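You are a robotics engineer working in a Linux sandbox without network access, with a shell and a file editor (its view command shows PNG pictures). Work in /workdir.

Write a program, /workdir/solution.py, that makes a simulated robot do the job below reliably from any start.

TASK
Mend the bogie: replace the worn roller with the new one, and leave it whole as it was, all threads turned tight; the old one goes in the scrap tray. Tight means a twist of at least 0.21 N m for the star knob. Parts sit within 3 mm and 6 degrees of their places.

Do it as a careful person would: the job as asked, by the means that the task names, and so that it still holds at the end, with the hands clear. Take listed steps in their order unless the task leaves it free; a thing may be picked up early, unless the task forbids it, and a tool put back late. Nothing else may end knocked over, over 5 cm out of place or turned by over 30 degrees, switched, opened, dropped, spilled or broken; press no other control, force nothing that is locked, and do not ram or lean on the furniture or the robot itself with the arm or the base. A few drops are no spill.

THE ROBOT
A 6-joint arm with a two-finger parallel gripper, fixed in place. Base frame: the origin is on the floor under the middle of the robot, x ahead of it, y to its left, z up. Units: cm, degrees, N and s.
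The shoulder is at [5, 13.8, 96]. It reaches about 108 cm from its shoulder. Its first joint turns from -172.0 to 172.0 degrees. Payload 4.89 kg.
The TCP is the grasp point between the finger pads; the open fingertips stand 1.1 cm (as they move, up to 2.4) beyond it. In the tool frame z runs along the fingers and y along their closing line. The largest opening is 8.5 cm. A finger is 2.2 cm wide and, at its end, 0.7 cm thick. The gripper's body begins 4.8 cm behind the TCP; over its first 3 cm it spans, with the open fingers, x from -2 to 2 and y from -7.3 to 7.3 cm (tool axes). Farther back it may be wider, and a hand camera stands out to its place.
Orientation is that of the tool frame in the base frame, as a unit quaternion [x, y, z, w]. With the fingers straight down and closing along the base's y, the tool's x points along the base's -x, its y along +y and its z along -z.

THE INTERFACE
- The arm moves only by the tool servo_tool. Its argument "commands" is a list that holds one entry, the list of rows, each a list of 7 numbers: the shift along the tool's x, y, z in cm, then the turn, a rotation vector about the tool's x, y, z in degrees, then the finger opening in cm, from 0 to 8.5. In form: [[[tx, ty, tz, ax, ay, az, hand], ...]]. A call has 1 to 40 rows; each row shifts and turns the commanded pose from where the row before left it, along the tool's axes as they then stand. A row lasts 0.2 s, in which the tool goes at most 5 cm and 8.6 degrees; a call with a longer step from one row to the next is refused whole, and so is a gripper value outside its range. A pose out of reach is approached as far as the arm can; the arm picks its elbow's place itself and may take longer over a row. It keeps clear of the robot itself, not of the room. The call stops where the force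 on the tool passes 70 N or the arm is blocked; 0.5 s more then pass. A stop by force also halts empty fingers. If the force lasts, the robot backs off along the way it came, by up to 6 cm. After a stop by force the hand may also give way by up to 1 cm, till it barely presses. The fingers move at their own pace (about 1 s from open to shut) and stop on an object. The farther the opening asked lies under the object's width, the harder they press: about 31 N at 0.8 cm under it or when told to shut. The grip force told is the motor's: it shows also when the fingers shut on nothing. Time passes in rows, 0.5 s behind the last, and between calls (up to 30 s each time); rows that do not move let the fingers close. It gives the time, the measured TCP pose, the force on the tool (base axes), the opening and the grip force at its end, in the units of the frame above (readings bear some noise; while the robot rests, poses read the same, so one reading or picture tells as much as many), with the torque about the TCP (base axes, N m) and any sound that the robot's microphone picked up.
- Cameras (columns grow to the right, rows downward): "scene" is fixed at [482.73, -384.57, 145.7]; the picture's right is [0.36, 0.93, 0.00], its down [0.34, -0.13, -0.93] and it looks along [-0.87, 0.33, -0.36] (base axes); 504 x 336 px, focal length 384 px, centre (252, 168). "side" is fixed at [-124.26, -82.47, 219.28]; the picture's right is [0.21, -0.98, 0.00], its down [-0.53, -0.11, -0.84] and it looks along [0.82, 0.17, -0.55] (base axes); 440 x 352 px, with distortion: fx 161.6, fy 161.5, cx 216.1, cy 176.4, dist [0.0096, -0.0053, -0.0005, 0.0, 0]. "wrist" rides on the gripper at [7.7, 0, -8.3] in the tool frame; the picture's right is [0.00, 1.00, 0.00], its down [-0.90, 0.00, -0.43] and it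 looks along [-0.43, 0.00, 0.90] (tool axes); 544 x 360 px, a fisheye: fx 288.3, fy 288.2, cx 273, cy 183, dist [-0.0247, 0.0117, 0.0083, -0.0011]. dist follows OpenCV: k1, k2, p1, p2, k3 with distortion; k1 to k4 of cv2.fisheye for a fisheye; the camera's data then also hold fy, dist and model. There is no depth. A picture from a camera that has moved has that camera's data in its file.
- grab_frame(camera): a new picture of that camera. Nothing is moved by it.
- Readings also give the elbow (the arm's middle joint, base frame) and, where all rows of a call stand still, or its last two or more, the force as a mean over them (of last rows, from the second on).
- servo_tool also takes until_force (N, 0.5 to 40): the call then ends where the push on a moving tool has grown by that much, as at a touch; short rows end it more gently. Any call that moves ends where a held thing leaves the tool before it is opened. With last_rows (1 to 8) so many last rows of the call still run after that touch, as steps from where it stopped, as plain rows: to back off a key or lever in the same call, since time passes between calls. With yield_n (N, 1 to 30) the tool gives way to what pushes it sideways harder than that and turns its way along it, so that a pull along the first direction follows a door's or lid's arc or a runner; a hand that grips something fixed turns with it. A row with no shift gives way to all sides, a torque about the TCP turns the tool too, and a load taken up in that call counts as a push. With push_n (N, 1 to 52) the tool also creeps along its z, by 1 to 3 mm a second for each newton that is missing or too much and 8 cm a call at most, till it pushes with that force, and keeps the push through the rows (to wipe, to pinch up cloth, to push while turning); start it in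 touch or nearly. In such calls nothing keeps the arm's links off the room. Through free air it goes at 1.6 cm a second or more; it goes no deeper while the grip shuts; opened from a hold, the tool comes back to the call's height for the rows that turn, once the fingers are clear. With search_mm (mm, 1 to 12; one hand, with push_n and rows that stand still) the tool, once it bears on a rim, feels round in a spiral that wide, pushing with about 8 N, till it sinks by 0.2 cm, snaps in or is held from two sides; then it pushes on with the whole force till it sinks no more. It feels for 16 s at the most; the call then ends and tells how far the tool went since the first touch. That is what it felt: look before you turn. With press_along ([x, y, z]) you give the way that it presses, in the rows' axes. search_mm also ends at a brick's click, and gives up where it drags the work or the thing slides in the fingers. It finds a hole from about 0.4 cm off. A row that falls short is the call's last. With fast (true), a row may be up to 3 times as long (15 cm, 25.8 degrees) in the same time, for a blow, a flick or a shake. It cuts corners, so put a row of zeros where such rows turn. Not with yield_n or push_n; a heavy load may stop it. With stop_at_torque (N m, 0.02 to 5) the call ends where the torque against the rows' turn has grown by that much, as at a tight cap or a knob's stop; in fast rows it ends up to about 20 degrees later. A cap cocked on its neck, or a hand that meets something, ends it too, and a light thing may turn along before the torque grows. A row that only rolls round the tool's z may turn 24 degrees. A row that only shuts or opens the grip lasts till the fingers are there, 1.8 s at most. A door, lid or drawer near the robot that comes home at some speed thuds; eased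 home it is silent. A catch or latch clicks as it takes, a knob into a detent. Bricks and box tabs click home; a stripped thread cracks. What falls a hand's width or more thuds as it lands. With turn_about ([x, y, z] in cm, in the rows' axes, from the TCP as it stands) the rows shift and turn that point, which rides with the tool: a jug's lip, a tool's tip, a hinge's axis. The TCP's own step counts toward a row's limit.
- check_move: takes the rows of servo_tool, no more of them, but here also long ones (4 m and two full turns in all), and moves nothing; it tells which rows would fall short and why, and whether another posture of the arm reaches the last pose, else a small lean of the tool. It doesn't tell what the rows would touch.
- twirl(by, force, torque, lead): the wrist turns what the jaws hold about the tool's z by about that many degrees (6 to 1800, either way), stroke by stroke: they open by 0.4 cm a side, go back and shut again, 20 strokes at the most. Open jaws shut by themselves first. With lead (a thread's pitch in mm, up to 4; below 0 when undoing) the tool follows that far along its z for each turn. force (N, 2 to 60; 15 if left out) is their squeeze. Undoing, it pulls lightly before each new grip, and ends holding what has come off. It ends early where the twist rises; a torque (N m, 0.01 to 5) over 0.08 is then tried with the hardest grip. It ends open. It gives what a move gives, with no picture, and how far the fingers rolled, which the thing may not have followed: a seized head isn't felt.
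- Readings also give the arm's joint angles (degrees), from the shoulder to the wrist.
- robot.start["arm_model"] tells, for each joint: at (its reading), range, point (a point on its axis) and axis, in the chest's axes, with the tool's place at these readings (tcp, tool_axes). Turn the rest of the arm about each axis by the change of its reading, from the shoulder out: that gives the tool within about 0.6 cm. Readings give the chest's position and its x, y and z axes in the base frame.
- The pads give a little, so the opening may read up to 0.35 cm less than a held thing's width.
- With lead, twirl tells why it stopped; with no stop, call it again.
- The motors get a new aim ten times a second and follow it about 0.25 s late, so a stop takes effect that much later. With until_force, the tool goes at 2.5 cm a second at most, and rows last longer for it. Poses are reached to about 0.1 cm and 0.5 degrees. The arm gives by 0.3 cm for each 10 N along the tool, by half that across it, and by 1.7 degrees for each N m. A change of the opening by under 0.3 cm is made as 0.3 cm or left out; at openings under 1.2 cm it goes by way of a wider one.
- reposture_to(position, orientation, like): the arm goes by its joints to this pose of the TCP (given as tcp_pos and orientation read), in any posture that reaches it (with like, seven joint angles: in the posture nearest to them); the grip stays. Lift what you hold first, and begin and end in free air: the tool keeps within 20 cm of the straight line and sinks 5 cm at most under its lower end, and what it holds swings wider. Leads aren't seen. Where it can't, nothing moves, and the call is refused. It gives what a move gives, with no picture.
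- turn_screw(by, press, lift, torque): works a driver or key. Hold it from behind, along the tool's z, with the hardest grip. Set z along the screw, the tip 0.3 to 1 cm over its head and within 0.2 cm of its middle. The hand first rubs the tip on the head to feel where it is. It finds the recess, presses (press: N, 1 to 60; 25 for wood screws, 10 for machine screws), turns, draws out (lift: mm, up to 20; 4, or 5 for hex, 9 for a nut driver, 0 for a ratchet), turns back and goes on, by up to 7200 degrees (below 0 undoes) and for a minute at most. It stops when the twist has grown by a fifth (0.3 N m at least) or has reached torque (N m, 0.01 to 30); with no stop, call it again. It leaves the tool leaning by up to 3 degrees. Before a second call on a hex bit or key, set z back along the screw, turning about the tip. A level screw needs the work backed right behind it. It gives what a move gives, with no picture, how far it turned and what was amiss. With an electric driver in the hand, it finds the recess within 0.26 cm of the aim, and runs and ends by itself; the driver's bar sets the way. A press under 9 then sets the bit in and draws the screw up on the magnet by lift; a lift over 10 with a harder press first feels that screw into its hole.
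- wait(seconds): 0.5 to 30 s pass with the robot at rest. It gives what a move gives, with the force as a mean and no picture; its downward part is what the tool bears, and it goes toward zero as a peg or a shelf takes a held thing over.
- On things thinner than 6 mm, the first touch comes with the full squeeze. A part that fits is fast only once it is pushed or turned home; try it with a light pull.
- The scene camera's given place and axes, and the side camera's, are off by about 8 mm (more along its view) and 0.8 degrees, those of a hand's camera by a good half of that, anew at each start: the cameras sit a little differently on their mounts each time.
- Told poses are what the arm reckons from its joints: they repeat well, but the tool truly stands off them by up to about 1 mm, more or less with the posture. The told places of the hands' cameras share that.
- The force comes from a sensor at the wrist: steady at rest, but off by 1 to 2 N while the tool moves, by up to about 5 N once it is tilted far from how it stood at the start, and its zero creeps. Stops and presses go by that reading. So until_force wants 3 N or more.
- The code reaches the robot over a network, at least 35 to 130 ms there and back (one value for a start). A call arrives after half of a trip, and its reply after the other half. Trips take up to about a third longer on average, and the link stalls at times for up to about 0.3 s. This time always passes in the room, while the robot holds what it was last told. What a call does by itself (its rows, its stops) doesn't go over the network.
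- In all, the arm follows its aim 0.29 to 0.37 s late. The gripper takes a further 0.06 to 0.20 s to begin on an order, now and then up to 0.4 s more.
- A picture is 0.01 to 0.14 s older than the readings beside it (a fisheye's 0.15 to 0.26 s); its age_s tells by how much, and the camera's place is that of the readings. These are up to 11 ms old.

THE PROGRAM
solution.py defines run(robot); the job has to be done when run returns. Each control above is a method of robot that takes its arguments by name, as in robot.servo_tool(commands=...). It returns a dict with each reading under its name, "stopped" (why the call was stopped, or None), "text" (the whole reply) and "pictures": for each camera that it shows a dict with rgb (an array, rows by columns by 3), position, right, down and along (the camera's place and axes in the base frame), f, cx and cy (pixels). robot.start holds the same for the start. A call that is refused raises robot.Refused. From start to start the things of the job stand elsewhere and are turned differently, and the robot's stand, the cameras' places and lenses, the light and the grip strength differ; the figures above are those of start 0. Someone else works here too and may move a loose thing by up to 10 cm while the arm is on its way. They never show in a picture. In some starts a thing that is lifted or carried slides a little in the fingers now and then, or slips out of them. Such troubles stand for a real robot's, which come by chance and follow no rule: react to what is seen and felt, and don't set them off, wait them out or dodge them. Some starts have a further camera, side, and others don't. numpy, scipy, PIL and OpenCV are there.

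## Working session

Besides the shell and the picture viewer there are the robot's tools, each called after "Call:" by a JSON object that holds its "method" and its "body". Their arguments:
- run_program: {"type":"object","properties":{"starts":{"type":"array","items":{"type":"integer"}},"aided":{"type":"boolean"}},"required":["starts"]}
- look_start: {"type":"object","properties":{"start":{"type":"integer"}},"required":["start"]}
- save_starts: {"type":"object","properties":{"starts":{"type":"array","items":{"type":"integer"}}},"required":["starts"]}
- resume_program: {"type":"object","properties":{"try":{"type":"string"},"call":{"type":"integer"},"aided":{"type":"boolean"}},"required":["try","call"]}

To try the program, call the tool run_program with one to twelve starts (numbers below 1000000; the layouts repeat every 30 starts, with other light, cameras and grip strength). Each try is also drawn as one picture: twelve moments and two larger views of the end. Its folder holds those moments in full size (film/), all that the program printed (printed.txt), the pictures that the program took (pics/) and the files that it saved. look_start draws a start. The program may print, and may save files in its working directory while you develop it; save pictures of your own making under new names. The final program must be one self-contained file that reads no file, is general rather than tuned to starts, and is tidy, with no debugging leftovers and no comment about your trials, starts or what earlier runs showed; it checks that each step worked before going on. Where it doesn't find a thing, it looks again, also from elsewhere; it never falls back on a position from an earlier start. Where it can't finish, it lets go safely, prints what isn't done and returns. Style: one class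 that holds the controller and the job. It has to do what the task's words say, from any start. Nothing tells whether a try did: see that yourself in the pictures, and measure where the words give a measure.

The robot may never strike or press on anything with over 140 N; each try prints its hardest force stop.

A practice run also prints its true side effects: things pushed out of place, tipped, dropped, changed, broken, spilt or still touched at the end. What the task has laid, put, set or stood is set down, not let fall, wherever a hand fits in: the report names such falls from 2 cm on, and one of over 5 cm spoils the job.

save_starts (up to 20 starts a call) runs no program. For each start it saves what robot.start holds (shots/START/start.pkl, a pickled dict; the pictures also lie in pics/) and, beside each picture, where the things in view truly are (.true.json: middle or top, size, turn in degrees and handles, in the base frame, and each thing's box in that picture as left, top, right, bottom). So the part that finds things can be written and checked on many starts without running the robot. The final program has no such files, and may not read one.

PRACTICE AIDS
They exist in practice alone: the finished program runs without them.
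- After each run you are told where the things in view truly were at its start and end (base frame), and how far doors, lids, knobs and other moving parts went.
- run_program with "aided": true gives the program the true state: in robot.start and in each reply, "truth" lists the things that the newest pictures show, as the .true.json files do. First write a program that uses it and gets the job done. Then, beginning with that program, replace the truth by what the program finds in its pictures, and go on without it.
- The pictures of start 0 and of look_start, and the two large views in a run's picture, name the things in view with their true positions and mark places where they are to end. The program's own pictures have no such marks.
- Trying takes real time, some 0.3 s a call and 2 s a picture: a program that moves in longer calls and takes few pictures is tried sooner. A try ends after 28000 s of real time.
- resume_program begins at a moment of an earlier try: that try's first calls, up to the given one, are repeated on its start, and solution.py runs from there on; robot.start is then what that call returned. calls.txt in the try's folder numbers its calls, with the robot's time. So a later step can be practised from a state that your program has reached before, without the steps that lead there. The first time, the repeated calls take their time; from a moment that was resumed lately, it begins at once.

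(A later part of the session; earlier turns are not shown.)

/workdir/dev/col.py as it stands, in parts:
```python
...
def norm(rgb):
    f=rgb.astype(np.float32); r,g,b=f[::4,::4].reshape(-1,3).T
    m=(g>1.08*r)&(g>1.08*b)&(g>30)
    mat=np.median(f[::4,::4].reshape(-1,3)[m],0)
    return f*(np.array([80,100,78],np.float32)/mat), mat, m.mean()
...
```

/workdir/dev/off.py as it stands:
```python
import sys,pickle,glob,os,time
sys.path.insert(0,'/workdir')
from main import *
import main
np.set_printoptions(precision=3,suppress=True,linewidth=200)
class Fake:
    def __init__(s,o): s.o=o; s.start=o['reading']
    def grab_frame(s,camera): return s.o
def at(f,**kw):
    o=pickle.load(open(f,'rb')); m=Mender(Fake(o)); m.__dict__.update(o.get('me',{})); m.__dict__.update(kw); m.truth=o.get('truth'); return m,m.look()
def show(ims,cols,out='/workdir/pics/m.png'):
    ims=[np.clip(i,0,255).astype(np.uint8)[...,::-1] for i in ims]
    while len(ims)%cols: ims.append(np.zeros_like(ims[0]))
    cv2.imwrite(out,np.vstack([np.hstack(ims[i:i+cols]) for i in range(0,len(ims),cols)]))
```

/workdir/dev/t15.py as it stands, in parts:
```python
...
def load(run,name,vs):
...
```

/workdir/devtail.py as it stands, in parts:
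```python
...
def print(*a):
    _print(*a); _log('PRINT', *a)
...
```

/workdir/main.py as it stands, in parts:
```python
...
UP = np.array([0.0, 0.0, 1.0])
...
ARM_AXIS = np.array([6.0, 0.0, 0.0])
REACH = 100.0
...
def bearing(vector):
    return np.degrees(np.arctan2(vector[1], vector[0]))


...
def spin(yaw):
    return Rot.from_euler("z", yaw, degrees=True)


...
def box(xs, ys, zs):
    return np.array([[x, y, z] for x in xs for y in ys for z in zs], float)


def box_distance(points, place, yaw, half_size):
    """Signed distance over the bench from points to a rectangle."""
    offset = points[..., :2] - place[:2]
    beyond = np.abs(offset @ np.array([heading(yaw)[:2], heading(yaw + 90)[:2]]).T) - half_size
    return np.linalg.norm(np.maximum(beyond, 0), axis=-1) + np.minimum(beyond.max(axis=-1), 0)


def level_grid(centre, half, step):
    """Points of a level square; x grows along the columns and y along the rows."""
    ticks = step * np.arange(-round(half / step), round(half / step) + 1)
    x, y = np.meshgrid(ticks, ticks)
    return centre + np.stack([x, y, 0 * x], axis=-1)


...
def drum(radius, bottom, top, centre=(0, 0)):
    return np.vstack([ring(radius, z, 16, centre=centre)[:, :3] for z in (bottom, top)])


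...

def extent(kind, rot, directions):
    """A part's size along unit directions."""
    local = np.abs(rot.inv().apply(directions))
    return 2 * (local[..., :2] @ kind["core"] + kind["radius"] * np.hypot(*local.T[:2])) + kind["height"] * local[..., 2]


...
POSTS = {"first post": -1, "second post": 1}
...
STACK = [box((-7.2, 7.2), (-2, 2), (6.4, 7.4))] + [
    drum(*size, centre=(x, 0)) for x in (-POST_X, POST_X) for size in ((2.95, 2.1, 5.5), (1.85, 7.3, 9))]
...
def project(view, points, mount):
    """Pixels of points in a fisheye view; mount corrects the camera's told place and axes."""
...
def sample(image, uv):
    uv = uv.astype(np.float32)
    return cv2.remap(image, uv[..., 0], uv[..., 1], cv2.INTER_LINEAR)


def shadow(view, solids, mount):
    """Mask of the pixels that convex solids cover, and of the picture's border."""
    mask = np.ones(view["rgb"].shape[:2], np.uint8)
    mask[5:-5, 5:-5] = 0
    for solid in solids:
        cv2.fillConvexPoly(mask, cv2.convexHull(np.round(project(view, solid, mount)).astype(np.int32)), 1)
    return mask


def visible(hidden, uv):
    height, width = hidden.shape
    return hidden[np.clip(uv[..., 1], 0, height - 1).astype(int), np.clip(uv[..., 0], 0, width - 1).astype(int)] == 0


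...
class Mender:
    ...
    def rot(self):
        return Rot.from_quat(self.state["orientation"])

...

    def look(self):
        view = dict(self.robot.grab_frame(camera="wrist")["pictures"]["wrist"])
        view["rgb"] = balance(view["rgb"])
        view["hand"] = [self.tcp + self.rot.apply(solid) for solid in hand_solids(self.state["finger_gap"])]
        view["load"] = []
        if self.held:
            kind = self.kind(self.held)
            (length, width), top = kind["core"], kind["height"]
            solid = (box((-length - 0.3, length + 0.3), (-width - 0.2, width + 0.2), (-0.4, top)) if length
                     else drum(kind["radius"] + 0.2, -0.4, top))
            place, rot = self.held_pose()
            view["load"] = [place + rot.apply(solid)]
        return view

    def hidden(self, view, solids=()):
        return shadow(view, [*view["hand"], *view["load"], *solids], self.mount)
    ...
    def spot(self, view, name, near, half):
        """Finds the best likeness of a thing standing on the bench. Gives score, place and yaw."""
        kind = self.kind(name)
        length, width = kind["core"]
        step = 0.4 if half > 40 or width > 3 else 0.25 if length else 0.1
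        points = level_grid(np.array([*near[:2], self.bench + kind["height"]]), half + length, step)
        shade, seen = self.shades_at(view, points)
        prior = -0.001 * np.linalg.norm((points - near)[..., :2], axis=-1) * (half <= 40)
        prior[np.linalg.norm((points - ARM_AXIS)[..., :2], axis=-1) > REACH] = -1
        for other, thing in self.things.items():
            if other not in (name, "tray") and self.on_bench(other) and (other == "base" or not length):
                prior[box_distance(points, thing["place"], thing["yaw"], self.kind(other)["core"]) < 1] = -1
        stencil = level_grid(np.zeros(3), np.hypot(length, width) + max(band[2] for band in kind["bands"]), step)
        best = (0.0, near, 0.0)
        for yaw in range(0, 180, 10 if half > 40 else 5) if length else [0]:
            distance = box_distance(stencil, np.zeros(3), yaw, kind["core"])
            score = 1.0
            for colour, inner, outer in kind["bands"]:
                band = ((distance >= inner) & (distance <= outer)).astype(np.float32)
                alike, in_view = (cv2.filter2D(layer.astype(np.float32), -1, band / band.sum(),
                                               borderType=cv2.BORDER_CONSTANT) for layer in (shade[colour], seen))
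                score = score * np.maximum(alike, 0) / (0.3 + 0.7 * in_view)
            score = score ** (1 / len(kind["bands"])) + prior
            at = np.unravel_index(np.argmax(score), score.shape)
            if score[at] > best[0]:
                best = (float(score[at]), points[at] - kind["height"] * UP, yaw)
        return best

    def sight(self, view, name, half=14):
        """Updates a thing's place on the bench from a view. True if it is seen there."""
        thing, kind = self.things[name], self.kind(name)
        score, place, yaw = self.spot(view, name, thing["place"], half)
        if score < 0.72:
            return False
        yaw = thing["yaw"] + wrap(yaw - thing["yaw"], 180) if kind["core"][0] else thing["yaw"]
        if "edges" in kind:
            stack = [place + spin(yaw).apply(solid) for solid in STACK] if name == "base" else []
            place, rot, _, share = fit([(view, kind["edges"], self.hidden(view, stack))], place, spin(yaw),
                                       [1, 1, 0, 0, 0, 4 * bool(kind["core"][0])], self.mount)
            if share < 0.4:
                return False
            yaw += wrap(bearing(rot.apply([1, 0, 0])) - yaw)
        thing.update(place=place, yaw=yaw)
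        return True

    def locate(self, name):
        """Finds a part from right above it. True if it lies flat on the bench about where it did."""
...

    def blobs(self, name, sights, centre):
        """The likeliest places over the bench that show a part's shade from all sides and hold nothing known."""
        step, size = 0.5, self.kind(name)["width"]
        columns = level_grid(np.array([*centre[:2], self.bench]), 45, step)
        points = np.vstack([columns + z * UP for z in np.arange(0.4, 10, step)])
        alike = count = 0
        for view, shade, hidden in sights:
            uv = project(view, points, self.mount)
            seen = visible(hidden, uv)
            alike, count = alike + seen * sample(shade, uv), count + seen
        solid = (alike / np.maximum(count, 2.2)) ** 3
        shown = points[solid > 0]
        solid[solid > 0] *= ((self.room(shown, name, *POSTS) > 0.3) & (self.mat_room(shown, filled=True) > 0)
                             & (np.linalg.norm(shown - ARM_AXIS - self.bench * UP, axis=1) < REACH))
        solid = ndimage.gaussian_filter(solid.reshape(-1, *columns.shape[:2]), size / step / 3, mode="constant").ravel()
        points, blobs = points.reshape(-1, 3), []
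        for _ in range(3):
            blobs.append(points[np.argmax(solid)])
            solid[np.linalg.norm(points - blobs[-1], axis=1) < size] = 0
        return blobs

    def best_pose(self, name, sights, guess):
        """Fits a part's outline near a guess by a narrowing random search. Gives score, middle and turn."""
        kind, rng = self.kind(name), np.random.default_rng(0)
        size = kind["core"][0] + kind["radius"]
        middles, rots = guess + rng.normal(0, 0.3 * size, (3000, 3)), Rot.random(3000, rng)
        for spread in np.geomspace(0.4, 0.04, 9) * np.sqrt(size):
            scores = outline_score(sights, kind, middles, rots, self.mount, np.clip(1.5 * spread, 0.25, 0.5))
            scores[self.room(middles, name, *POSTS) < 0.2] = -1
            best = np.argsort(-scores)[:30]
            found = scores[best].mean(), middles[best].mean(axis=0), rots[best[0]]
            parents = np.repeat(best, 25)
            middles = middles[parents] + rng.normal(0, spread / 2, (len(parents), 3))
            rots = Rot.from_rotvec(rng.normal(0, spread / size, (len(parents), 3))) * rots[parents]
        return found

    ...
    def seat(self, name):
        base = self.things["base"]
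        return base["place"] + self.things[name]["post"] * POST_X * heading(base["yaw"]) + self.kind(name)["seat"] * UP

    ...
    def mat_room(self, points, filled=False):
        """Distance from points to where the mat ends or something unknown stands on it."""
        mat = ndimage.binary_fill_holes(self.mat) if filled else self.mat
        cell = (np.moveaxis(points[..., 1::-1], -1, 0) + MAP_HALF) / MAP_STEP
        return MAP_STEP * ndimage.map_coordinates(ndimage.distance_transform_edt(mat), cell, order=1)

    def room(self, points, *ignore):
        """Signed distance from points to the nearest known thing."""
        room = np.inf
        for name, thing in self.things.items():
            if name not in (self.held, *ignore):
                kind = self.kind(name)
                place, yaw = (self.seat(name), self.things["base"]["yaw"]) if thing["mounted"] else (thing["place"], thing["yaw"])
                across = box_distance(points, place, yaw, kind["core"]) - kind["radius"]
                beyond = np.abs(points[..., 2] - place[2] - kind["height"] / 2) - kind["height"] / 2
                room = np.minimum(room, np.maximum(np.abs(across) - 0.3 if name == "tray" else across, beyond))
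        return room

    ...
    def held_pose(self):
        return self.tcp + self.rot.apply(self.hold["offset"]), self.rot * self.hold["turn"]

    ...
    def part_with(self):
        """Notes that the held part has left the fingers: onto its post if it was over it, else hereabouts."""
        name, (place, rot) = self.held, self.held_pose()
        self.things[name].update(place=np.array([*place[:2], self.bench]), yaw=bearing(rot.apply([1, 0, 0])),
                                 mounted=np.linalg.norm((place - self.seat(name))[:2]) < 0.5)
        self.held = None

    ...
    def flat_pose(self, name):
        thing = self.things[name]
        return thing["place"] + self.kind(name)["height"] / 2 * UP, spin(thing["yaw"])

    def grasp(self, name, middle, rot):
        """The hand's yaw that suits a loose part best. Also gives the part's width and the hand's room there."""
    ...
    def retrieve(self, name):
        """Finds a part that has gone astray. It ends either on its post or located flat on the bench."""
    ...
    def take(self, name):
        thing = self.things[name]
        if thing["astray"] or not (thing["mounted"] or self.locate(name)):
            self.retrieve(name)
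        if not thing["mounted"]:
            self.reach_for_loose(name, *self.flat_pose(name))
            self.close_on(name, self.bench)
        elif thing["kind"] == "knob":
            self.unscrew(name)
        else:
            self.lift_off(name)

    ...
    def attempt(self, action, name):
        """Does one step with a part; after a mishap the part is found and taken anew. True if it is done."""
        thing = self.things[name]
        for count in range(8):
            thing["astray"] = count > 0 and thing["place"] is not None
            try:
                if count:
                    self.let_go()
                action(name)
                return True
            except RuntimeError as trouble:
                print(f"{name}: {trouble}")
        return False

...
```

```bash
cd /workdir/dev && cat > t16.py <<'EOF'
from t15 import *
ims=[]
for a in [('018_start84','spacer',(23,24,25)),('018_start89','second knob',(17,18,19)),('018_start68','spacer',(24,25,26))]:
    m,sights,truth=load(*a); name=a[1]; c=m.things[name]['place']
    B=m.blobs(name,sights,c); print(c,B,[t['centre'] for t in truth],m.held)
    for v,sh,hid in sights:
        im=v['rgb'].copy(); im[sh>0]=im[sh>0]*0.5+[128,0,128]; im[hid>0]*=0.5
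        for b in B: cv2.circle(im,tuple(project(v,b,m.mount).astype(int).tolist()),6,(255,255,0),1)
        ims.append(np.rot90(im,2))
show(ims,3)
EOF
python3 t16.py
```

```text
[41.151 51.663 74.047] [array([35.651, 26.163, 80.947]), array([33.151, 26.163, 80.947]), array([34.651, 25.163, 78.947])] [[20.5, 65.4, 79.8], [36.8, 54.8, 75.2], [20.5, 65.4, 79.8], [36.8, 54.8, 75.2], [20.5, 65.4, 79.8], [36.8, 54.8, 75.2]] None
[23.23  57.219 74.077] [array([ 8.23 , 25.219, 77.977]), array([10.23 , 27.219, 79.977]), array([12.73 , 27.719, 82.477])] [[11.7, 57.5, 74.8], [26.4, 60.8, 82.8], [11.7, 57.5, 74.8], [26.4, 60.8, 82.8], [11.7, 57.5, 74.8], [26.4, 60.8, 82.8]] None
[ 5.653 62.729 74.007] [array([ 0.653, 71.229, 80.907]), array([ 1.153, 69.729, 82.907]), array([-37.347,  86.729,  77.407])] [[0.2, 75.2, 79.8], [5.6, 62.7, 74.5], [0.2, 75.2, 79.8], [5.6, 62.7, 74.5], [0.2, 75.2, 79.8], [5.6, 62.7, 74.5]] None
```

View /workdir/pics/m.png

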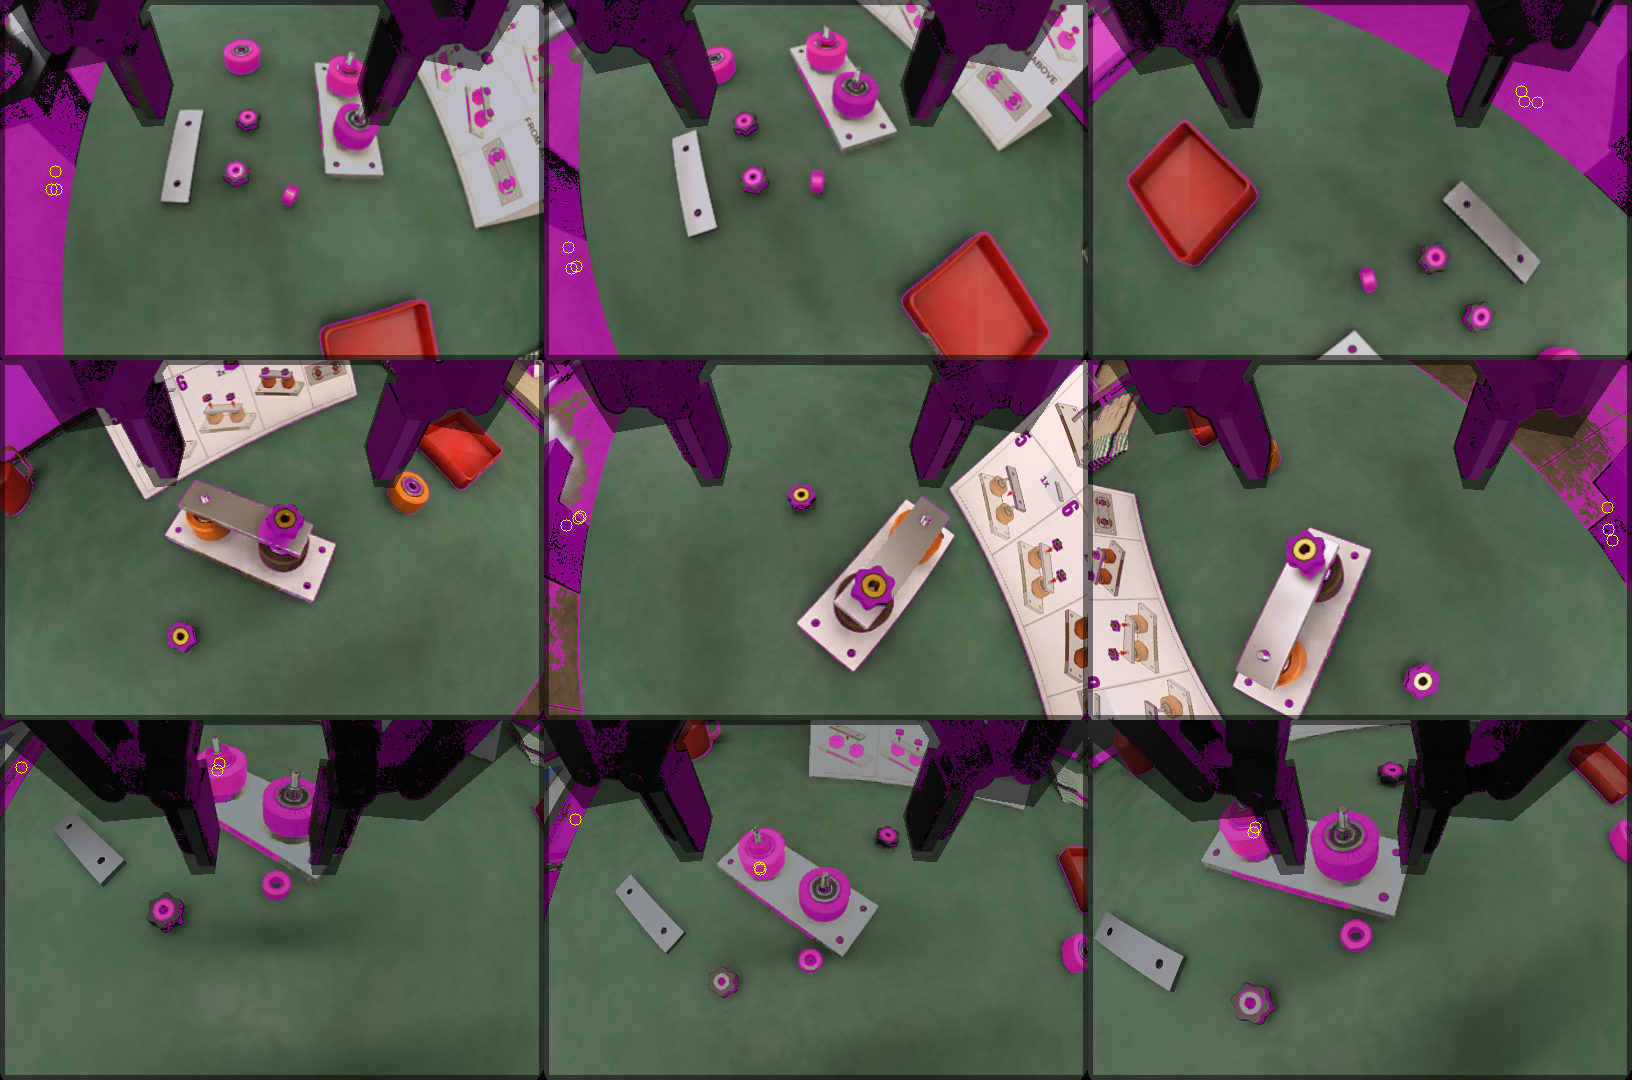

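```bash
cd /workdir && python3 - <<'EOF'
s=open('main.py').read()
def rep(a,b,n=1):
    global s
    assert s.count(a)==n,(s.count(a),a)
    s=s.replace(a,b)
def between(a,b,new):
    global s
    i=s.index(a); j=s.index(b,i); s=s[:i]+new+s[j:]
between('    def blobs(self','    def best_pose(','''    def blobs(self, name, sights, centre):
        """The likeliest resting places that show a part's shade from all sides and hold nothing known."""
        kind, step = self.kind(name), 0.5
        alike_things = [solid(self.kind(other), *self.pose(other)) for other in self.things
                        if other != name and self.kind(other).get("rim") == kind["rim"]]
        columns = level_grid(np.array([*centre[:2], self.bench]), 45, step)
        points = np.vstack([columns + z * UP for z in np.arange(0.4, 10, step)])
        alike = count = 0
        for view, shade, _ in sights:
            uv = project(view, points, self.mount)
            seen = visible(self.hidden(view, alike_things), uv)
            alike, count = alike + seen * sample(shade, uv), count + seen
        hull = (alike / np.maximum(count, 2.2)) ** 3
        shown = points[hull > 0]
        room, height = self.room(shown, name, *POSTS), shown[:, 2] - self.bench
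        hull[hull > 0] *= ((room > 0.3) & (np.minimum(room, height) < kind["width"] / 2 + 0.8)
                           & (self.mat_room(shown, filled=True) > np.minimum(1.5 * height, 5))
                           & (np.linalg.norm((shown - ARM_AXIS)[:, :2], axis=1) < REACH))
        hull = ndimage.gaussian_filter(hull.reshape(-1, *columns.shape[:2]), kind["width"] / step / 3, mode="constant").ravel()
        points, blobs = points.reshape(-1, 3), []
        for _ in range(4):
            blobs.append(points[np.argmax(hull)])
            hull[np.linalg.norm(points - blobs[-1], axis=1) < 1.5 * kind["width"]] = 0
        return [*blobs, self.seat(name) + kind["height"] / 2 * UP]

''')
rep('''def extent(kind''','''def solid(kind, place, rot):
    """Corners of a convex solid that covers a part."""
    (length, width), top = kind["core"], kind["height"] + 0.1
    return place + rot.apply(box((-length - 0.3, length + 0.3), (-width - 0.2, width + 0.2), (-0.4, top)) if length
                             else drum(kind["radius"] + 0.2, -0.4, top))


def extent(kind''')
between('''        view["load"] = []
''','''        return view

    def hidden''','''        view["load"] = [solid(self.kind(self.held), *self.held_pose())] if self.held else []
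''')
rep('''    def look(self):''','''    def pose(self, name):
        thing = self.things[name]
        return (self.seat(name), spin(self.things["base"]["yaw"])) if thing["mounted"] else (thing["place"], spin(thing["yaw"]))

    def look(self):''')
rep('''                kind = self.kind(name)
                place, yaw = (self.seat(name), self.things["base"]["yaw"]) if thing["mounted"] else (thing["place"], thing["yaw"])
                across = box_distance(points, place, yaw, kind["core"]) - kind["radius"]
''','''                kind, (place, rot) = self.kind(name), self.pose(name)
                across = box_distance(points, place, bearing(rot.apply([1, 0, 0])), kind["core"]) - kind["radius"]
''')
rep('''        for name, thing in self.things.items():
            if name not in (self.held, *ignore):''','''        for name in self.things:
            if name not in (self.held, *ignore):''')
s=s.replace('for solid in hand_solids','for piece in hand_solids').replace('self.rot.apply(solid) for piece','self.rot.apply(piece) for piece')
s=s.replace('apply(solid) for solid in STACK','apply(piece) for piece in STACK')
s=s.replace('''    for solid in solids:
        cv2.fillConvexPoly(mask, cv2.convexHull(np.round(project(view, solid, mount))''','''    for corners in solids:
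        cv2.fillConvexPoly(mask, cv2.convexHull(np.round(project(view, corners, mount))''')
rep('''                                 mounted=np.linalg.norm((place - self.seat(name))[:2]) < 0.5)''','''                                 mounted=np.linalg.norm((place - self.seat(name))[:2]) < 0.5, astray=False)''')
rep('''        if thing["astray"] or not (thing["mounted"] or self.locate(name)):
            self.retrieve(name)
''','''        if thing["astray"] or not (thing["mounted"] or self.locate(name)):
            self.retrieve(name)
        thing["astray"] = thing["place"] is not None    # until it is next laid down, should this fail
''')
rep('''        thing = self.things[name]
        for count in range(8):
            thing["astray"] = count > 0 and thing["place"] is not None
''','''        for count in range(8):
''')
open('main.py','w').write(s)
EOF
cd dev; python3 t15.py
```

```text
018_start84 spacer 23 1.00 e[0.0, 0.0, 0.1] t80/90 | 0.90 X | 0.84 X | 0.67 X | 0.51 X 2s
018_start86 spacer 26 1.00 e[0.1, -0.1, 0.2] t26/180 | 0.88 X | 0.85 X | 0.77 X | 0.47 X 2s
018_start89 second knob 17 0.85 e[-0.1, -0.0, 0.2] t43/0 | 0.85 e[-0.1, -0.0, 0.2] t42/0 | 0.61 X | 0.57 X | 0.29 X 2s
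018_start87 second knob 17 0.69 e[0.6, -0.4, 0.6] t56/0 | 0.69 e[0.5, -0.3, 0.4] t64/0 | 0.67 X | 0.63 X | 0.55 X 2s
018_start87 worn roller 52 1.00 e[0.1, -0.0, 0.1] t6/0 | 1.00 e[0.1, -0.0, -0.0] t3/0 | 0.78 X | 0.32 X | 0.27 X 2s
018_start88 new roller 32 0.40 X | 0.30 X | 0.25 X | 0.24 X | 0.23 X 2s
018_start83 spacer 23 0.95 X | 0.85 X | 0.70 e[-1.3, -1.0, 0.5] t61/0 | 0.56 X | 0.53 X 2s
018_start87 spacer 39 0.90 X | 0.74 X | 0.59 X | 0.58 X | 0.54 X 2s
018_start89 plate 33 0.99 e[0.1, -0.3, 1.2] t6/180 y-1 | 0.98 e[0.2, -0.3, 0.9] t10/180 y-1 | 0.73 X | 0.58 X | 0.57 X 3s
018_start68 spacer 24 1.00 e[0.1, -0.1, 0.6] t44/0 | 0.85 X | 0.72 X | 0.56 X | 0.56 X 2s
018_start82 worn roller 25 1.00 e[-0.0, 0.1, 0.3] t24/0 | 0.38 X | 0.34 X | 0.28 X | 0.14 X 2s
```

```bash
cd /workdir; wc -l main.py; sed -n 1,420p main.py
```

```text
1186 main.py
"""Replaces the worn roller of the bogie, guided by the wrist camera and the force sensor.

Lengths are in cm and angles in degrees. A part's place is the middle of its underside. A yaw is a
heading over the bench; the hand's yaw is the heading along which its camera looks.
"""
import cv2
import numpy as np
from scipy import ndimage
from scipy.optimize import least_squares
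from scipy.spatial.transform import Rotation as Rot

UP = np.array([0.0, 0.0, 1.0])
MAT_RGB = np.array([80, 100, 78], np.float32)
BENCH_GUESS = 74.0        # refined by touch
ARM_AXIS = np.array([6.0, 0.0, 0.0])
REACH = 100.0
TRAVEL = 15.0             # height of the TCP over the bench for moving about and looking
CARRY = 9.9               # height of a held part's underside at which it clears the bogie
POST_X, STUD_TOP = 4.6, 8.2
LEAD, THREAD = 0.125, 0.8           # pitch of the knobs' thread, and the length of it that is engaged
WRIST_END = 165.0         # the last joint is used from minus this to plus this
STROKE = LEAD * WRIST_END / 180     # how far a knob travels in one stroke of the wrist
TWIST_AIM, TWIST_LEAST = 0.31, 0.25
MAP_HALF, MAP_STEP = 110.0, 0.5

# Colour keys of edges: weights on (inside - outside). ANY takes any contrast.
ANY, LIGHT, DARK = (0, 0, 0), (1 / 3, 1 / 3, 1 / 3), (-1 / 3, -1 / 3, -1 / 3)
WHITE, STEEL, BRASS = (0.5, 0, 0.5), (0, 0.3, 0.7), (0.7, 0.3, -0.6)


def heading(yaw):
    return np.array([np.cos(np.radians(yaw)), np.sin(np.radians(yaw)), 0.0])


def bearing(vector):
    return np.degrees(np.arctan2(vector[1], vector[0]))


def wrap(angle, period=360):
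    return (angle + period / 2) % period - period / 2


def spin(yaw):
    return Rot.from_euler("z", yaw, degrees=True)


def fingers_down(yaw):
    return spin(yaw) * Rot.from_quat([0, 1, 0, 0])


def clear_of_robot(place):
    """The nearest place at the same height where the arm keeps off the robot's body."""
    offset = place * [1, 1, 0] - ARM_AXIS
    radius = np.linalg.norm(offset)
    return place + offset / radius * max(np.interp(place[2], [82, 89, 93, 102, 110], [28, 32, 35, 39, 40]) - radius, 0)


def reaching_lean(place):
    """The outward lean of the tool that a far place calls for."""
    offset = place * [1, 1, 0] - ARM_AXIS
    excess = np.linalg.norm(offset) - np.interp(place[2], [80, 86, 98, 110], [90.5, 89.5, 87, 81.5])
    return np.cross(offset, UP) / np.linalg.norm(offset) * np.clip(2.5 * excess, 0, 25)


def rest_yaw(place):
    """The yaw at which the last joint stands in the middle of its range, with the hand at place."""
    offset = (place - ARM_AXIS)[:2]
    return bearing(offset) - np.degrees(np.arcsin(13.4 / max(np.linalg.norm(offset), 20)))


def usable_yaw(yaw, place):
    rest = rest_yaw(place)
    return rest + np.clip(wrap(yaw - rest), -WRIST_END, WRIST_END)


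def tip_length(gap):
    """How far the fingertips stand beyond the TCP."""
    return float(np.interp(gap, [1.5, 2.45, 3.3, 4.5, 5.5, 7, 8.5], [2.38, 2.33, 2.28, 2.12, 1.96, 1.6, 1.05]))


def box(xs, ys, zs):
    return np.array([[x, y, z] for x in xs for y in ys for z in zs], float)


def box_distance(points, place, yaw, half_size):
    """Signed distance over the bench from points to a rectangle."""
    offset = points[..., :2] - place[:2]
    beyond = np.abs(offset @ np.array([heading(yaw)[:2], heading(yaw + 90)[:2]]).T) - half_size
    return np.linalg.norm(np.maximum(beyond, 0), axis=-1) + np.minimum(beyond.max(axis=-1), 0)


def level_grid(centre, half, step):
    """Points of a level square; x grows along the columns and y along the rows."""
    ticks = step * np.arange(-round(half / step), round(half / step) + 1)
    x, y = np.meshgrid(ticks, ticks)
    return centre + np.stack([x, y, 0 * x], axis=-1)


def ring(radius, z, count, colour=ANY, wall=0, centre=(0, 0)):
    """Edge samples round a circle: point, outward normal, colour key and wall rule.

    A sample with wall 1 counts only where its wall faces the camera, one with -1 where it faces away."""
    out = np.array([heading(angle) for angle in np.arange(count) * 360 / count])
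    return np.hstack([radius * out + [*centre, z], out, np.tile([*colour, wall], (count, 1))])


def frame(length, width, z, step, colour=ANY, wall=0):
    """Edge samples round a rectangle, laid out as in ring."""
    rows = []
    for side in (-1, 1):
        rows += [[x, side * width / 2, z, 0, side, 0, *colour, wall]
                 for x in np.linspace(0.4 - length / 2, length / 2 - 0.4, int(length / step))]
        rows += [[side * length / 2, y, z, side, 0, 0, *colour, wall]
                 for y in np.linspace(0.4 - width / 2, width / 2 - 0.4, int(1.5 * width / step))]
    return np.array(rows)


def drum(radius, bottom, top, centre=(0, 0)):
    return np.vstack([ring(radius, z, 16, centre=centre)[:, :3] for z in (bottom, top)])


def hand_solids(gap):
    """Convex pieces of the gripper, in the tool frame."""
    tip, half = tip_length(gap), gap / 2
    solids = [box((-2.2, 2.2), (-4, 4), (-8, -6.6))]
    for side in (-1, 1):
        solids.append(box((-1.2, 1.2), side * np.array([half, half + 1]), (tip + 0.1, tip - 4)))
        solids.append(np.vstack([box((-1.5, 1.5), side * np.array([half + 0.4, half + 3.2]), (tip - 4,)),
                                 box((-2, 2), side * np.array([0.8, 7]), (-7.5,))]))
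    return solids


def hand_points(gap):
    """Points spread through the gripper and its camera, in the tool frame."""
    corners = np.reshape([*hand_solids(gap), box((3, 10), (-2.5, 2.5), (-10, -6.3))], (-1, 2, 2, 2, 3))
    mix = np.array([[1 - share, share] for share in np.linspace(0, 1, 4)])
    return np.einsum("ai,bj,ck,sijkd->sabcd", mix, mix, mix, corners).reshape(-1, 3)


def solid(kind, place, rot):
    """Corners of a convex solid that covers a part."""
    (length, width), top = kind["core"], kind["height"] + 0.1
    return place + rot.apply(box((-length - 0.3, length + 0.3), (-width - 0.2, width + 0.2), (-0.4, top)) if length
                             else drum(kind["radius"] + 0.2, -0.4, top))


def extent(kind, rot, directions):
    """A part's size along unit directions."""
    local = np.abs(rot.inv().apply(directions))
    return 2 * (local[..., :2] @ kind["core"] + kind["radius"] * np.hypot(*local.T[:2])) + kind["height"] * local[..., 2]


# What the things are like. bands: the shade seen between two distances from the core rectangle, at the
# height of the top. seat: height of the underside over the bench when mounted. grip: height of the
# fingertips over the underside. tilt: how far it may seem to have turned in the fingers and still be fitted.
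# rim: the shade along its outline.
BEARING = np.vstack([ring(0.86, 3, 32, LIGHT), ring(1.29, 3, 40, DARK), ring(1.64, 3, 48, STEEL)])
KINDS = {
    "base": dict(height=1.2, core=(10, 3.8), radius=0,
                 bands=[("white", -1.2, -0.2), ("thing", -9, -0.2), ("tinted", -9, -1.5), ("mat", 0.7, 2), ("mat", 2, 4)],
                 edges=np.vstack([frame(20, 7.6, 1.2, 1, WHITE, -1)] + [
                     ring(0.41, 1.2, 16, DARK, centre=(x, y)) for x in (-8.7, 8.7) for y in (-2.4, 2.4)])),
    "tray": dict(height=3.2, core=(8, 6), radius=0,
                 bands=[("red", -9, -0.2), ("red", -1.2, -0.2), ("mat", 0.5, 3)]),
    "post": dict(height=7.0, core=(0, 0), radius=0.5, seat=1.2),
    "knob": dict(height=1.6, core=(0, 0), radius=1.65, width=3.3, seat=7.3, grip=0.35, tilt=6, rim="dark",
                 bands=[("brass", 0.5, 0.85), ("dark", 1.05, 1.4), ("mat", 2.5, 3.2)], edges=ring(0.915, 1.6, 48, BRASS)),
    "plate": dict(height=0.8, core=(7, 1.8), radius=0, width=3.6, seat=6.5, grip=0.15, tilt=2.5, rim="grey",
                  bands=[("grey", -9, -0.1), ("grey", -0.5, -0.1), ("mat", 0.4, 1.4)],
                  edges=np.vstack([frame(14, 3.6, 0.8, 0.5, wall=-1), frame(14, 3.6, 0, 0.5, wall=1)] + [
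                      ring(0.52, 0.8, 32, centre=(x, 0)) for x in (-POST_X, POST_X)])),
    "spacer": dict(height=1.1, core=(0, 0), radius=1.2, width=2.4, seat=5.3, grip=0.17, tilt=6, rim="amber",
                   bands=[("brass", 0.7, 0.95), ("brass", 0.95, 1.15), ("mat", 1.4, 1.9)],
                   edges=np.vstack([ring(1.19, 1.1, 48), ring(1.19, 0, 48, wall=1), ring(0.66, 1.1, 32)])),
    "roller": dict(height=3.0, core=(0, 0), radius=2.75, width=5.5, seat=2.3, grip=0.5, tilt=3, rim="amber",
                   bands=[("warm", 1.9, 2.5), ("grey", 0, 1.5), ("mat", 4, 5)], edges=BEARING),
    "worn": dict(height=3.0, core=(0, 0), radius=2.75, width=5.5, seat=2.3, grip=0.5, rim="amber",
                 bands=[("brown", 1.9, 2.5), ("grey", 0, 1.5)], edges=BEARING),
}
POSTS = {"first post": -1, "second post": 1}
MAP = level_grid(np.zeros(3), MAP_HALF, MAP_STEP)
KNOB_DISCS = np.vstack([ring(0.915, 8.9, 32, BRASS, centre=(x, 0)) for x in (-POST_X, POST_X)])
STACK = [box((-7.2, 7.2), (-2, 2), (6.4, 7.4))] + [
    drum(*size, centre=(x, 0)) for x in (-POST_X, POST_X) for size in ((2.95, 2.1, 5.5), (1.85, 7.3, 9))]


def balance(rgb):
    """Scales the colours so that the green mat always looks the same."""
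    rgb = rgb.astype(np.float32)
    pixels = rgb[::4, ::4].reshape(-1, 3)
    r, g, b = pixels.T
    mat = (g > 1.08 * r) & (g > 1.08 * b) & (g > 30)
    return rgb * (MAT_RGB / np.median(pixels[mat], axis=0)) if mat.sum() > 200 else rgb


def shades(rgb):
    r, g, b = np.moveaxis(rgb + 1, -1, 0)
    mat = (g > 1.12 * r) & (g > 1.12 * b) & (g > 25)
    amber = ~mat & (g - b > 0.25 * (r - b)) & (b < 0.8 * r)
    return {"mat": mat, "thing": ~mat, "amber": amber,
            "grey": ~mat & (b > 0.6 * r),
            "tinted": ndimage.maximum_filter(~mat & ((b < 0.6 * r) | (g < 80)), 5),
            "white": ~mat & (b > 0.75 * r) & (g > 115),
            "dark": ~mat & (b > 0.6 * r) & (r < 110),
            "red": (g < 0.75 * r) & (g - b < 0.25 * (r - b)) & (r > 70),
            "warm": amber & (g < 0.96 * r) & (r > 100),
            "orange": (g < 0.86 * r) & (b < 0.82 * g) & (g > 0.4 * r) & (r > 115),
            "brass": (g < 0.97 * r) & (g > 0.5 * r) & (b < 0.66 * g) & (r > 60) | ~mat & (g > 140) & (r > b),
            "brown": (g < 0.86 * r) & (g > 0.55 * r) & (b < 0.9 * g) & (r < 135)}


def project(view, points, mount):
    """Pixels of points in a fisheye view; mount corrects the camera's told place and axes."""
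    axes = np.stack([view["right"], view["down"], view["along"]], axis=1)
    q = ((points - view["position"]) @ axes - mount[:3]) @ Rot.from_rotvec(mount[3:]).as_matrix()
    radius = np.hypot(q[..., 0], q[..., 1]) + 1e-9
    angle = np.arctan2(radius, q[..., 2])
    scale = angle * np.polyval([*view["dist"][::-1], 1], np.minimum(angle, 1.5) ** 2) / radius
    return np.stack([view["cx"] + view["f"] * scale * q[..., 0],
                     view["cy"] + view["fy"] * scale * q[..., 1]], axis=-1)


def sample(image, uv):
    uv = uv.astype(np.float32)
    return cv2.remap(image, uv[..., 0], uv[..., 1], cv2.INTER_LINEAR)


def shadow(view, solids, mount):
    """Mask of the pixels that convex solids cover, and of the picture's border."""
    mask = np.ones(view["rgb"].shape[:2], np.uint8)
    mask[5:-5, 5:-5] = 0
    for corners in solids:
        cv2.fillConvexPoly(mask, cv2.convexHull(np.round(project(view, corners, mount)).astype(np.int32)), 1)
    return mask


def visible(hidden, uv):
    height, width = hidden.shape
    return hidden[np.clip(uv[..., 1], 0, height - 1).astype(int), np.clip(uv[..., 0], 0, width - 1).astype(int)] == 0


def match(view, edges, hidden, place, rot, mount, span):
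    """Pairs the visible edge samples with edges in the picture, up to span pixels away.

    Gives the paired samples, the pixels found, their normals and the count of visible samples."""
    points, out = place + rot.apply(edges[:, :3]), rot.apply(edges[:, 3:6])
    uv = project(view, points, mount)
    tangent = project(view, points + 0.02 * np.cross(rot.apply(UP), out), mount) - uv
    normal = tangent[:, ::-1] * [1, -1] / np.linalg.norm(tangent, axis=1, keepdims=True)
    normal *= np.sign(np.sum(normal * (project(view, points + 0.02 * out, mount) - uv), axis=1))[:, None]
    seen = visible(hidden, uv) & (edges[:, 9] * np.sum(out * (view["position"] - points), axis=1) >= 0)
    edges, uv, normal = edges[seen], uv[seen], normal[seen]
    if not seen.any():
        return edges[:, :3], uv, normal, 0
    steps = np.arange(-1.5 * span - 3, 1.5 * span + 3.1, 0.5)
    lines = uv[:, None] + steps[:, None] * normal[:, None]
    sideways = normal[:, None, ::-1] * [1, -1]
    profile = sum(sample(view["rgb"], lines + k * sideways) for k in (-0.8, 0, 0.8)) / 3
    drop = -2 * ndimage.gaussian_filter1d(profile, 1.4, axis=1, order=1, mode="nearest")
    key = edges[:, None, 6:9]
    strength = np.where(key.any(axis=2), np.maximum(np.sum(drop * key, axis=2), 0),
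                        np.linalg.norm(drop, axis=2) / np.sqrt(3))
    rows = np.arange(len(uv))
    shifts = level_grid(np.zeros(3), span, 0.5).reshape(-1, 3)[:, :2]
    index = np.round((shifts @ normal.T - steps[0]) * 2).astype(int)
    merit = strength / (strength.max(axis=1, keepdims=True) + 6)
    best = index[np.argmax(merit[rows, index].mean(axis=1) - 0.002 * np.hypot(*shifts.T))]
    near = np.abs(np.arange(len(steps)) - best[:, None]) <= 4
    peak = np.clip(np.argmax(strength * near, axis=1), 1, len(steps) - 2)
    left, top, right = (strength[rows, peak + k] for k in (-1, 0, 1))
    good = (top > 3) & (top >= left) & (top >= right)
    offset = steps[peak] + 0.25 * (right - left) / np.maximum(2 * top - left - right, 1e-6)
    return edges[good, :3], (uv + offset[:, None] * normal)[good], normal[good], len(uv)


def fit(sights, place, rot, slack, mount, mount_slack=(0,) * 6, span=6):
    """Fits a thing's pose, and the camera's mount if that is given slack, to its edges.

    sights holds (view, edge samples, hidden pixels). slack says how far the thing may shift and turn
    along its own axes. Gives place, turn, mount and the share of the visible samples that fit."""
    scale = np.concatenate([slack, mount_slack])
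    free = scale > 0

    def unpack(values):
        change = np.zeros(12)
        change[free] = values * scale[free]
        return place + rot.apply(change[:3]), rot * Rot.from_rotvec(change[3:6], degrees=True), mount + change[6:]

    def misfit(values):
        at, turn, camera = unpack(values)
        return np.concatenate([np.sum((project(sight[0], at + turn.apply(local), camera) - uv) * normal, axis=1)
                               for sight, (local, uv, normal, _) in zip(sights, pairs) if len(local)])

    def cost(values):
        error = misfit(values)
        return np.concatenate([np.sign(error) * np.sqrt(np.log1p((error / soft) ** 2)), values])

    values = np.zeros(free.sum())
    for reach, soft in ((span, 3.0), (3, 1.0), (1, 0.6)):
        pairs = [match(*sight, *unpack(values), reach) for sight in sights]
        if sum(len(pair[0]) for pair in pairs) < 12:
            return place, rot, mount, 0.0
        values = least_squares(cost, values, method="lm", xtol=1e-4, ftol=1e-4).x
    return *unpack(values), np.sum(np.abs(misfit(values)) < 1) / sum(pair[3] for pair in pairs)


def outline_score(sights, kind, middles, rots, mount, probe):
    """How well a part's outline parts its shade from the surroundings, for each of many poses.

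    sights holds (view, image of the shade, hidden pixels); probe is how far to either side it is tested."""
    (length, width), half = kind["core"], kind["height"] / 2
    rim = np.vstack([frame(2 * length, 2 * width, z, 1.7) if length else ring(kind["radius"], z, 16)
                     for z in (-half, half)])
    axes = np.swapaxes(rots.as_matrix(), 1, 2)
    points, wall, face = middles[:, None] + rim[:, :3] @ axes, rim[:, 3:6] @ axes, rim[:, :3] * UP / half @ axes
    total = count = 0
    for view, shade, hidden in sights:
        to_wall, to_face = (np.sum(normal * (view["position"] - points), axis=-1, keepdims=True) for normal in (wall, face))
        out = (wall * np.abs(to_face) + face * np.abs(to_wall)) / np.hypot(to_wall, to_face)
        inner, outer = (project(view, points + side * probe * out, mount) for side in (-1, 1))
        seen = (to_wall * to_face < 0)[..., 0] & visible(hidden, inner) & visible(hidden, outer)
        total = total + np.sum(seen * (sample(shade, inner) - sample(shade, outer)), axis=1)
        count = count + seen.sum(axis=1)
    return total / np.maximum(count, 0.3 * len(rim) * len(sights))


class Mender:
    """The controller and the job."""

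    def __init__(self, robot):
        self.robot = robot
        self.state = robot.start
        self.opening = 8.5
        self.mount = np.zeros(6)
        self.bench = BENCH_GUESS
        self.mat = None      # map of the bare bench
        self.things = {}     # name: kind, place, yaw and, for the bogie's parts, post and whether mounted
        self.held = None     # name of the part in the fingers
        self.hold = None     # how it lies there

    # ---- Readings ----

    @property
    def tcp(self):
        return np.array(self.state["tcp_pos"], float)

    @property
    def rot(self):
        return Rot.from_quat(self.state["orientation"])

    @property
    def yaw(self):
        """The hand's yaw, counted on through the range of the last joint."""
        joints = self.state["joint angles"]
        rough = joints[0] - joints[-1]
        return rough + wrap(bearing(self.rot.apply([0, 1, 0])) - 90 - rough)

    @property
    def lean(self):
        return (self.rot * fingers_down(self.yaw).inv()).as_rotvec(degrees=True)

    # ---- Moving ----

    def servo(self, rows, opening=None, **options):
        """Runs rows of shift and turn, after setting the fingers. Gives why it stopped, if it did."""
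        if opening is not None and opening != self.opening:
            self.opening = opening
            rows = [np.zeros(6), *rows]
        commands = [[[*map(float, row), float(self.opening)] for row in rows]]
        self.state = self.robot.servo_tool(commands=commands, **options)
        if self.held and self.state["gripper_force"] < 5:
            self.part_with()
            raise RuntimeError("it slipped out of the fingers")
        return self.state["stopped"]

    def grip(self, opening):
        self.opening = opening
        self.servo([np.zeros(6)])

    def go(self, place, yaw=None, lean=None, opening=None, still=0, level=0.0):
        """Moves through free air: up to a level if it is lower, across, and down to the place."""
        yaw = self.yaw if yaw is None else yaw
        start, end = (np.array([*point[:2], max(point[2], level)]) for point in (self.tcp, place))
        stops = [[*self.tcp, self.yaw, *self.lean], [*start, self.yaw, *self.lean]]
        stops += [[*point, yaw, *(reaching_lean(point) if lean is None else lean)] for point in (end, place)]
        rows, at, rot = [], self.tcp, self.rot
        for first, last in zip(stops, stops[1:]):
            change = np.abs(np.subtract(last, first))
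            count = int(np.ceil(max(np.linalg.norm(change[:3]) / 5, change[3:].sum() / 24)))
            if rows and count:
                rows.append(np.zeros(6))
            for pose in np.linspace(first, last, count + 1)[1:]:
                to, then = clear_of_robot(pose[:3]), Rot.from_rotvec(pose[4:], degrees=True) * fingers_down(pose[3])
                rows.append([*rot.inv().apply(to - at), *(rot.inv() * then).as_rotvec(degrees=True)])
                at, rot = to, then
        stopped = self.servo(rows + [np.zeros(6)] * (still or not rows), opening, fast=True)
        if np.linalg.norm(at - self.tcp) > 1.0:
            raise RuntimeError(f"the hand did not get where it was sent ({stopped})")

    def feel(self, z, step, force=5, over=None):
        """Moves straight up or down to a height, exactly over a place if one is given.

        True if it met something on the way."""
        into_tool = self.rot.inv().apply
        rows = [] if over is None else [[*into_tool((over - self.tcp) * [1, 1, 0]), 0, 0, 0]]
        count = int(np.clip(np.ceil(abs(z - self.tcp[2]) / step), 1, 38))
        rows += [[*into_tool(UP * (z - self.tcp[2]) / count), 0, 0, 0]] * count
        return bool(self.servo(rows, until_force=force))

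    def twist(self, angle, step, opening=None, **options):
        """Turns about the tool's axis, following the thread; a positive angle screws in."""
        count = int(np.ceil(abs(angle) / step))
        return self.servo([[0, 0, LEAD * angle / 360 / count, 0, 0, angle / count]] * count, opening, **options)

    def rise(self):
        if self.tcp[2] < self.bench + TRAVEL - 0.5:
            self.go(np.array([*self.tcp[:2], self.bench + TRAVEL]))

    def travel(self, place, yaw, height=TRAVEL, opening=None):
        """Brings the hand to a height over a place, by a way that clears the bogie, ready for a picture."""
```

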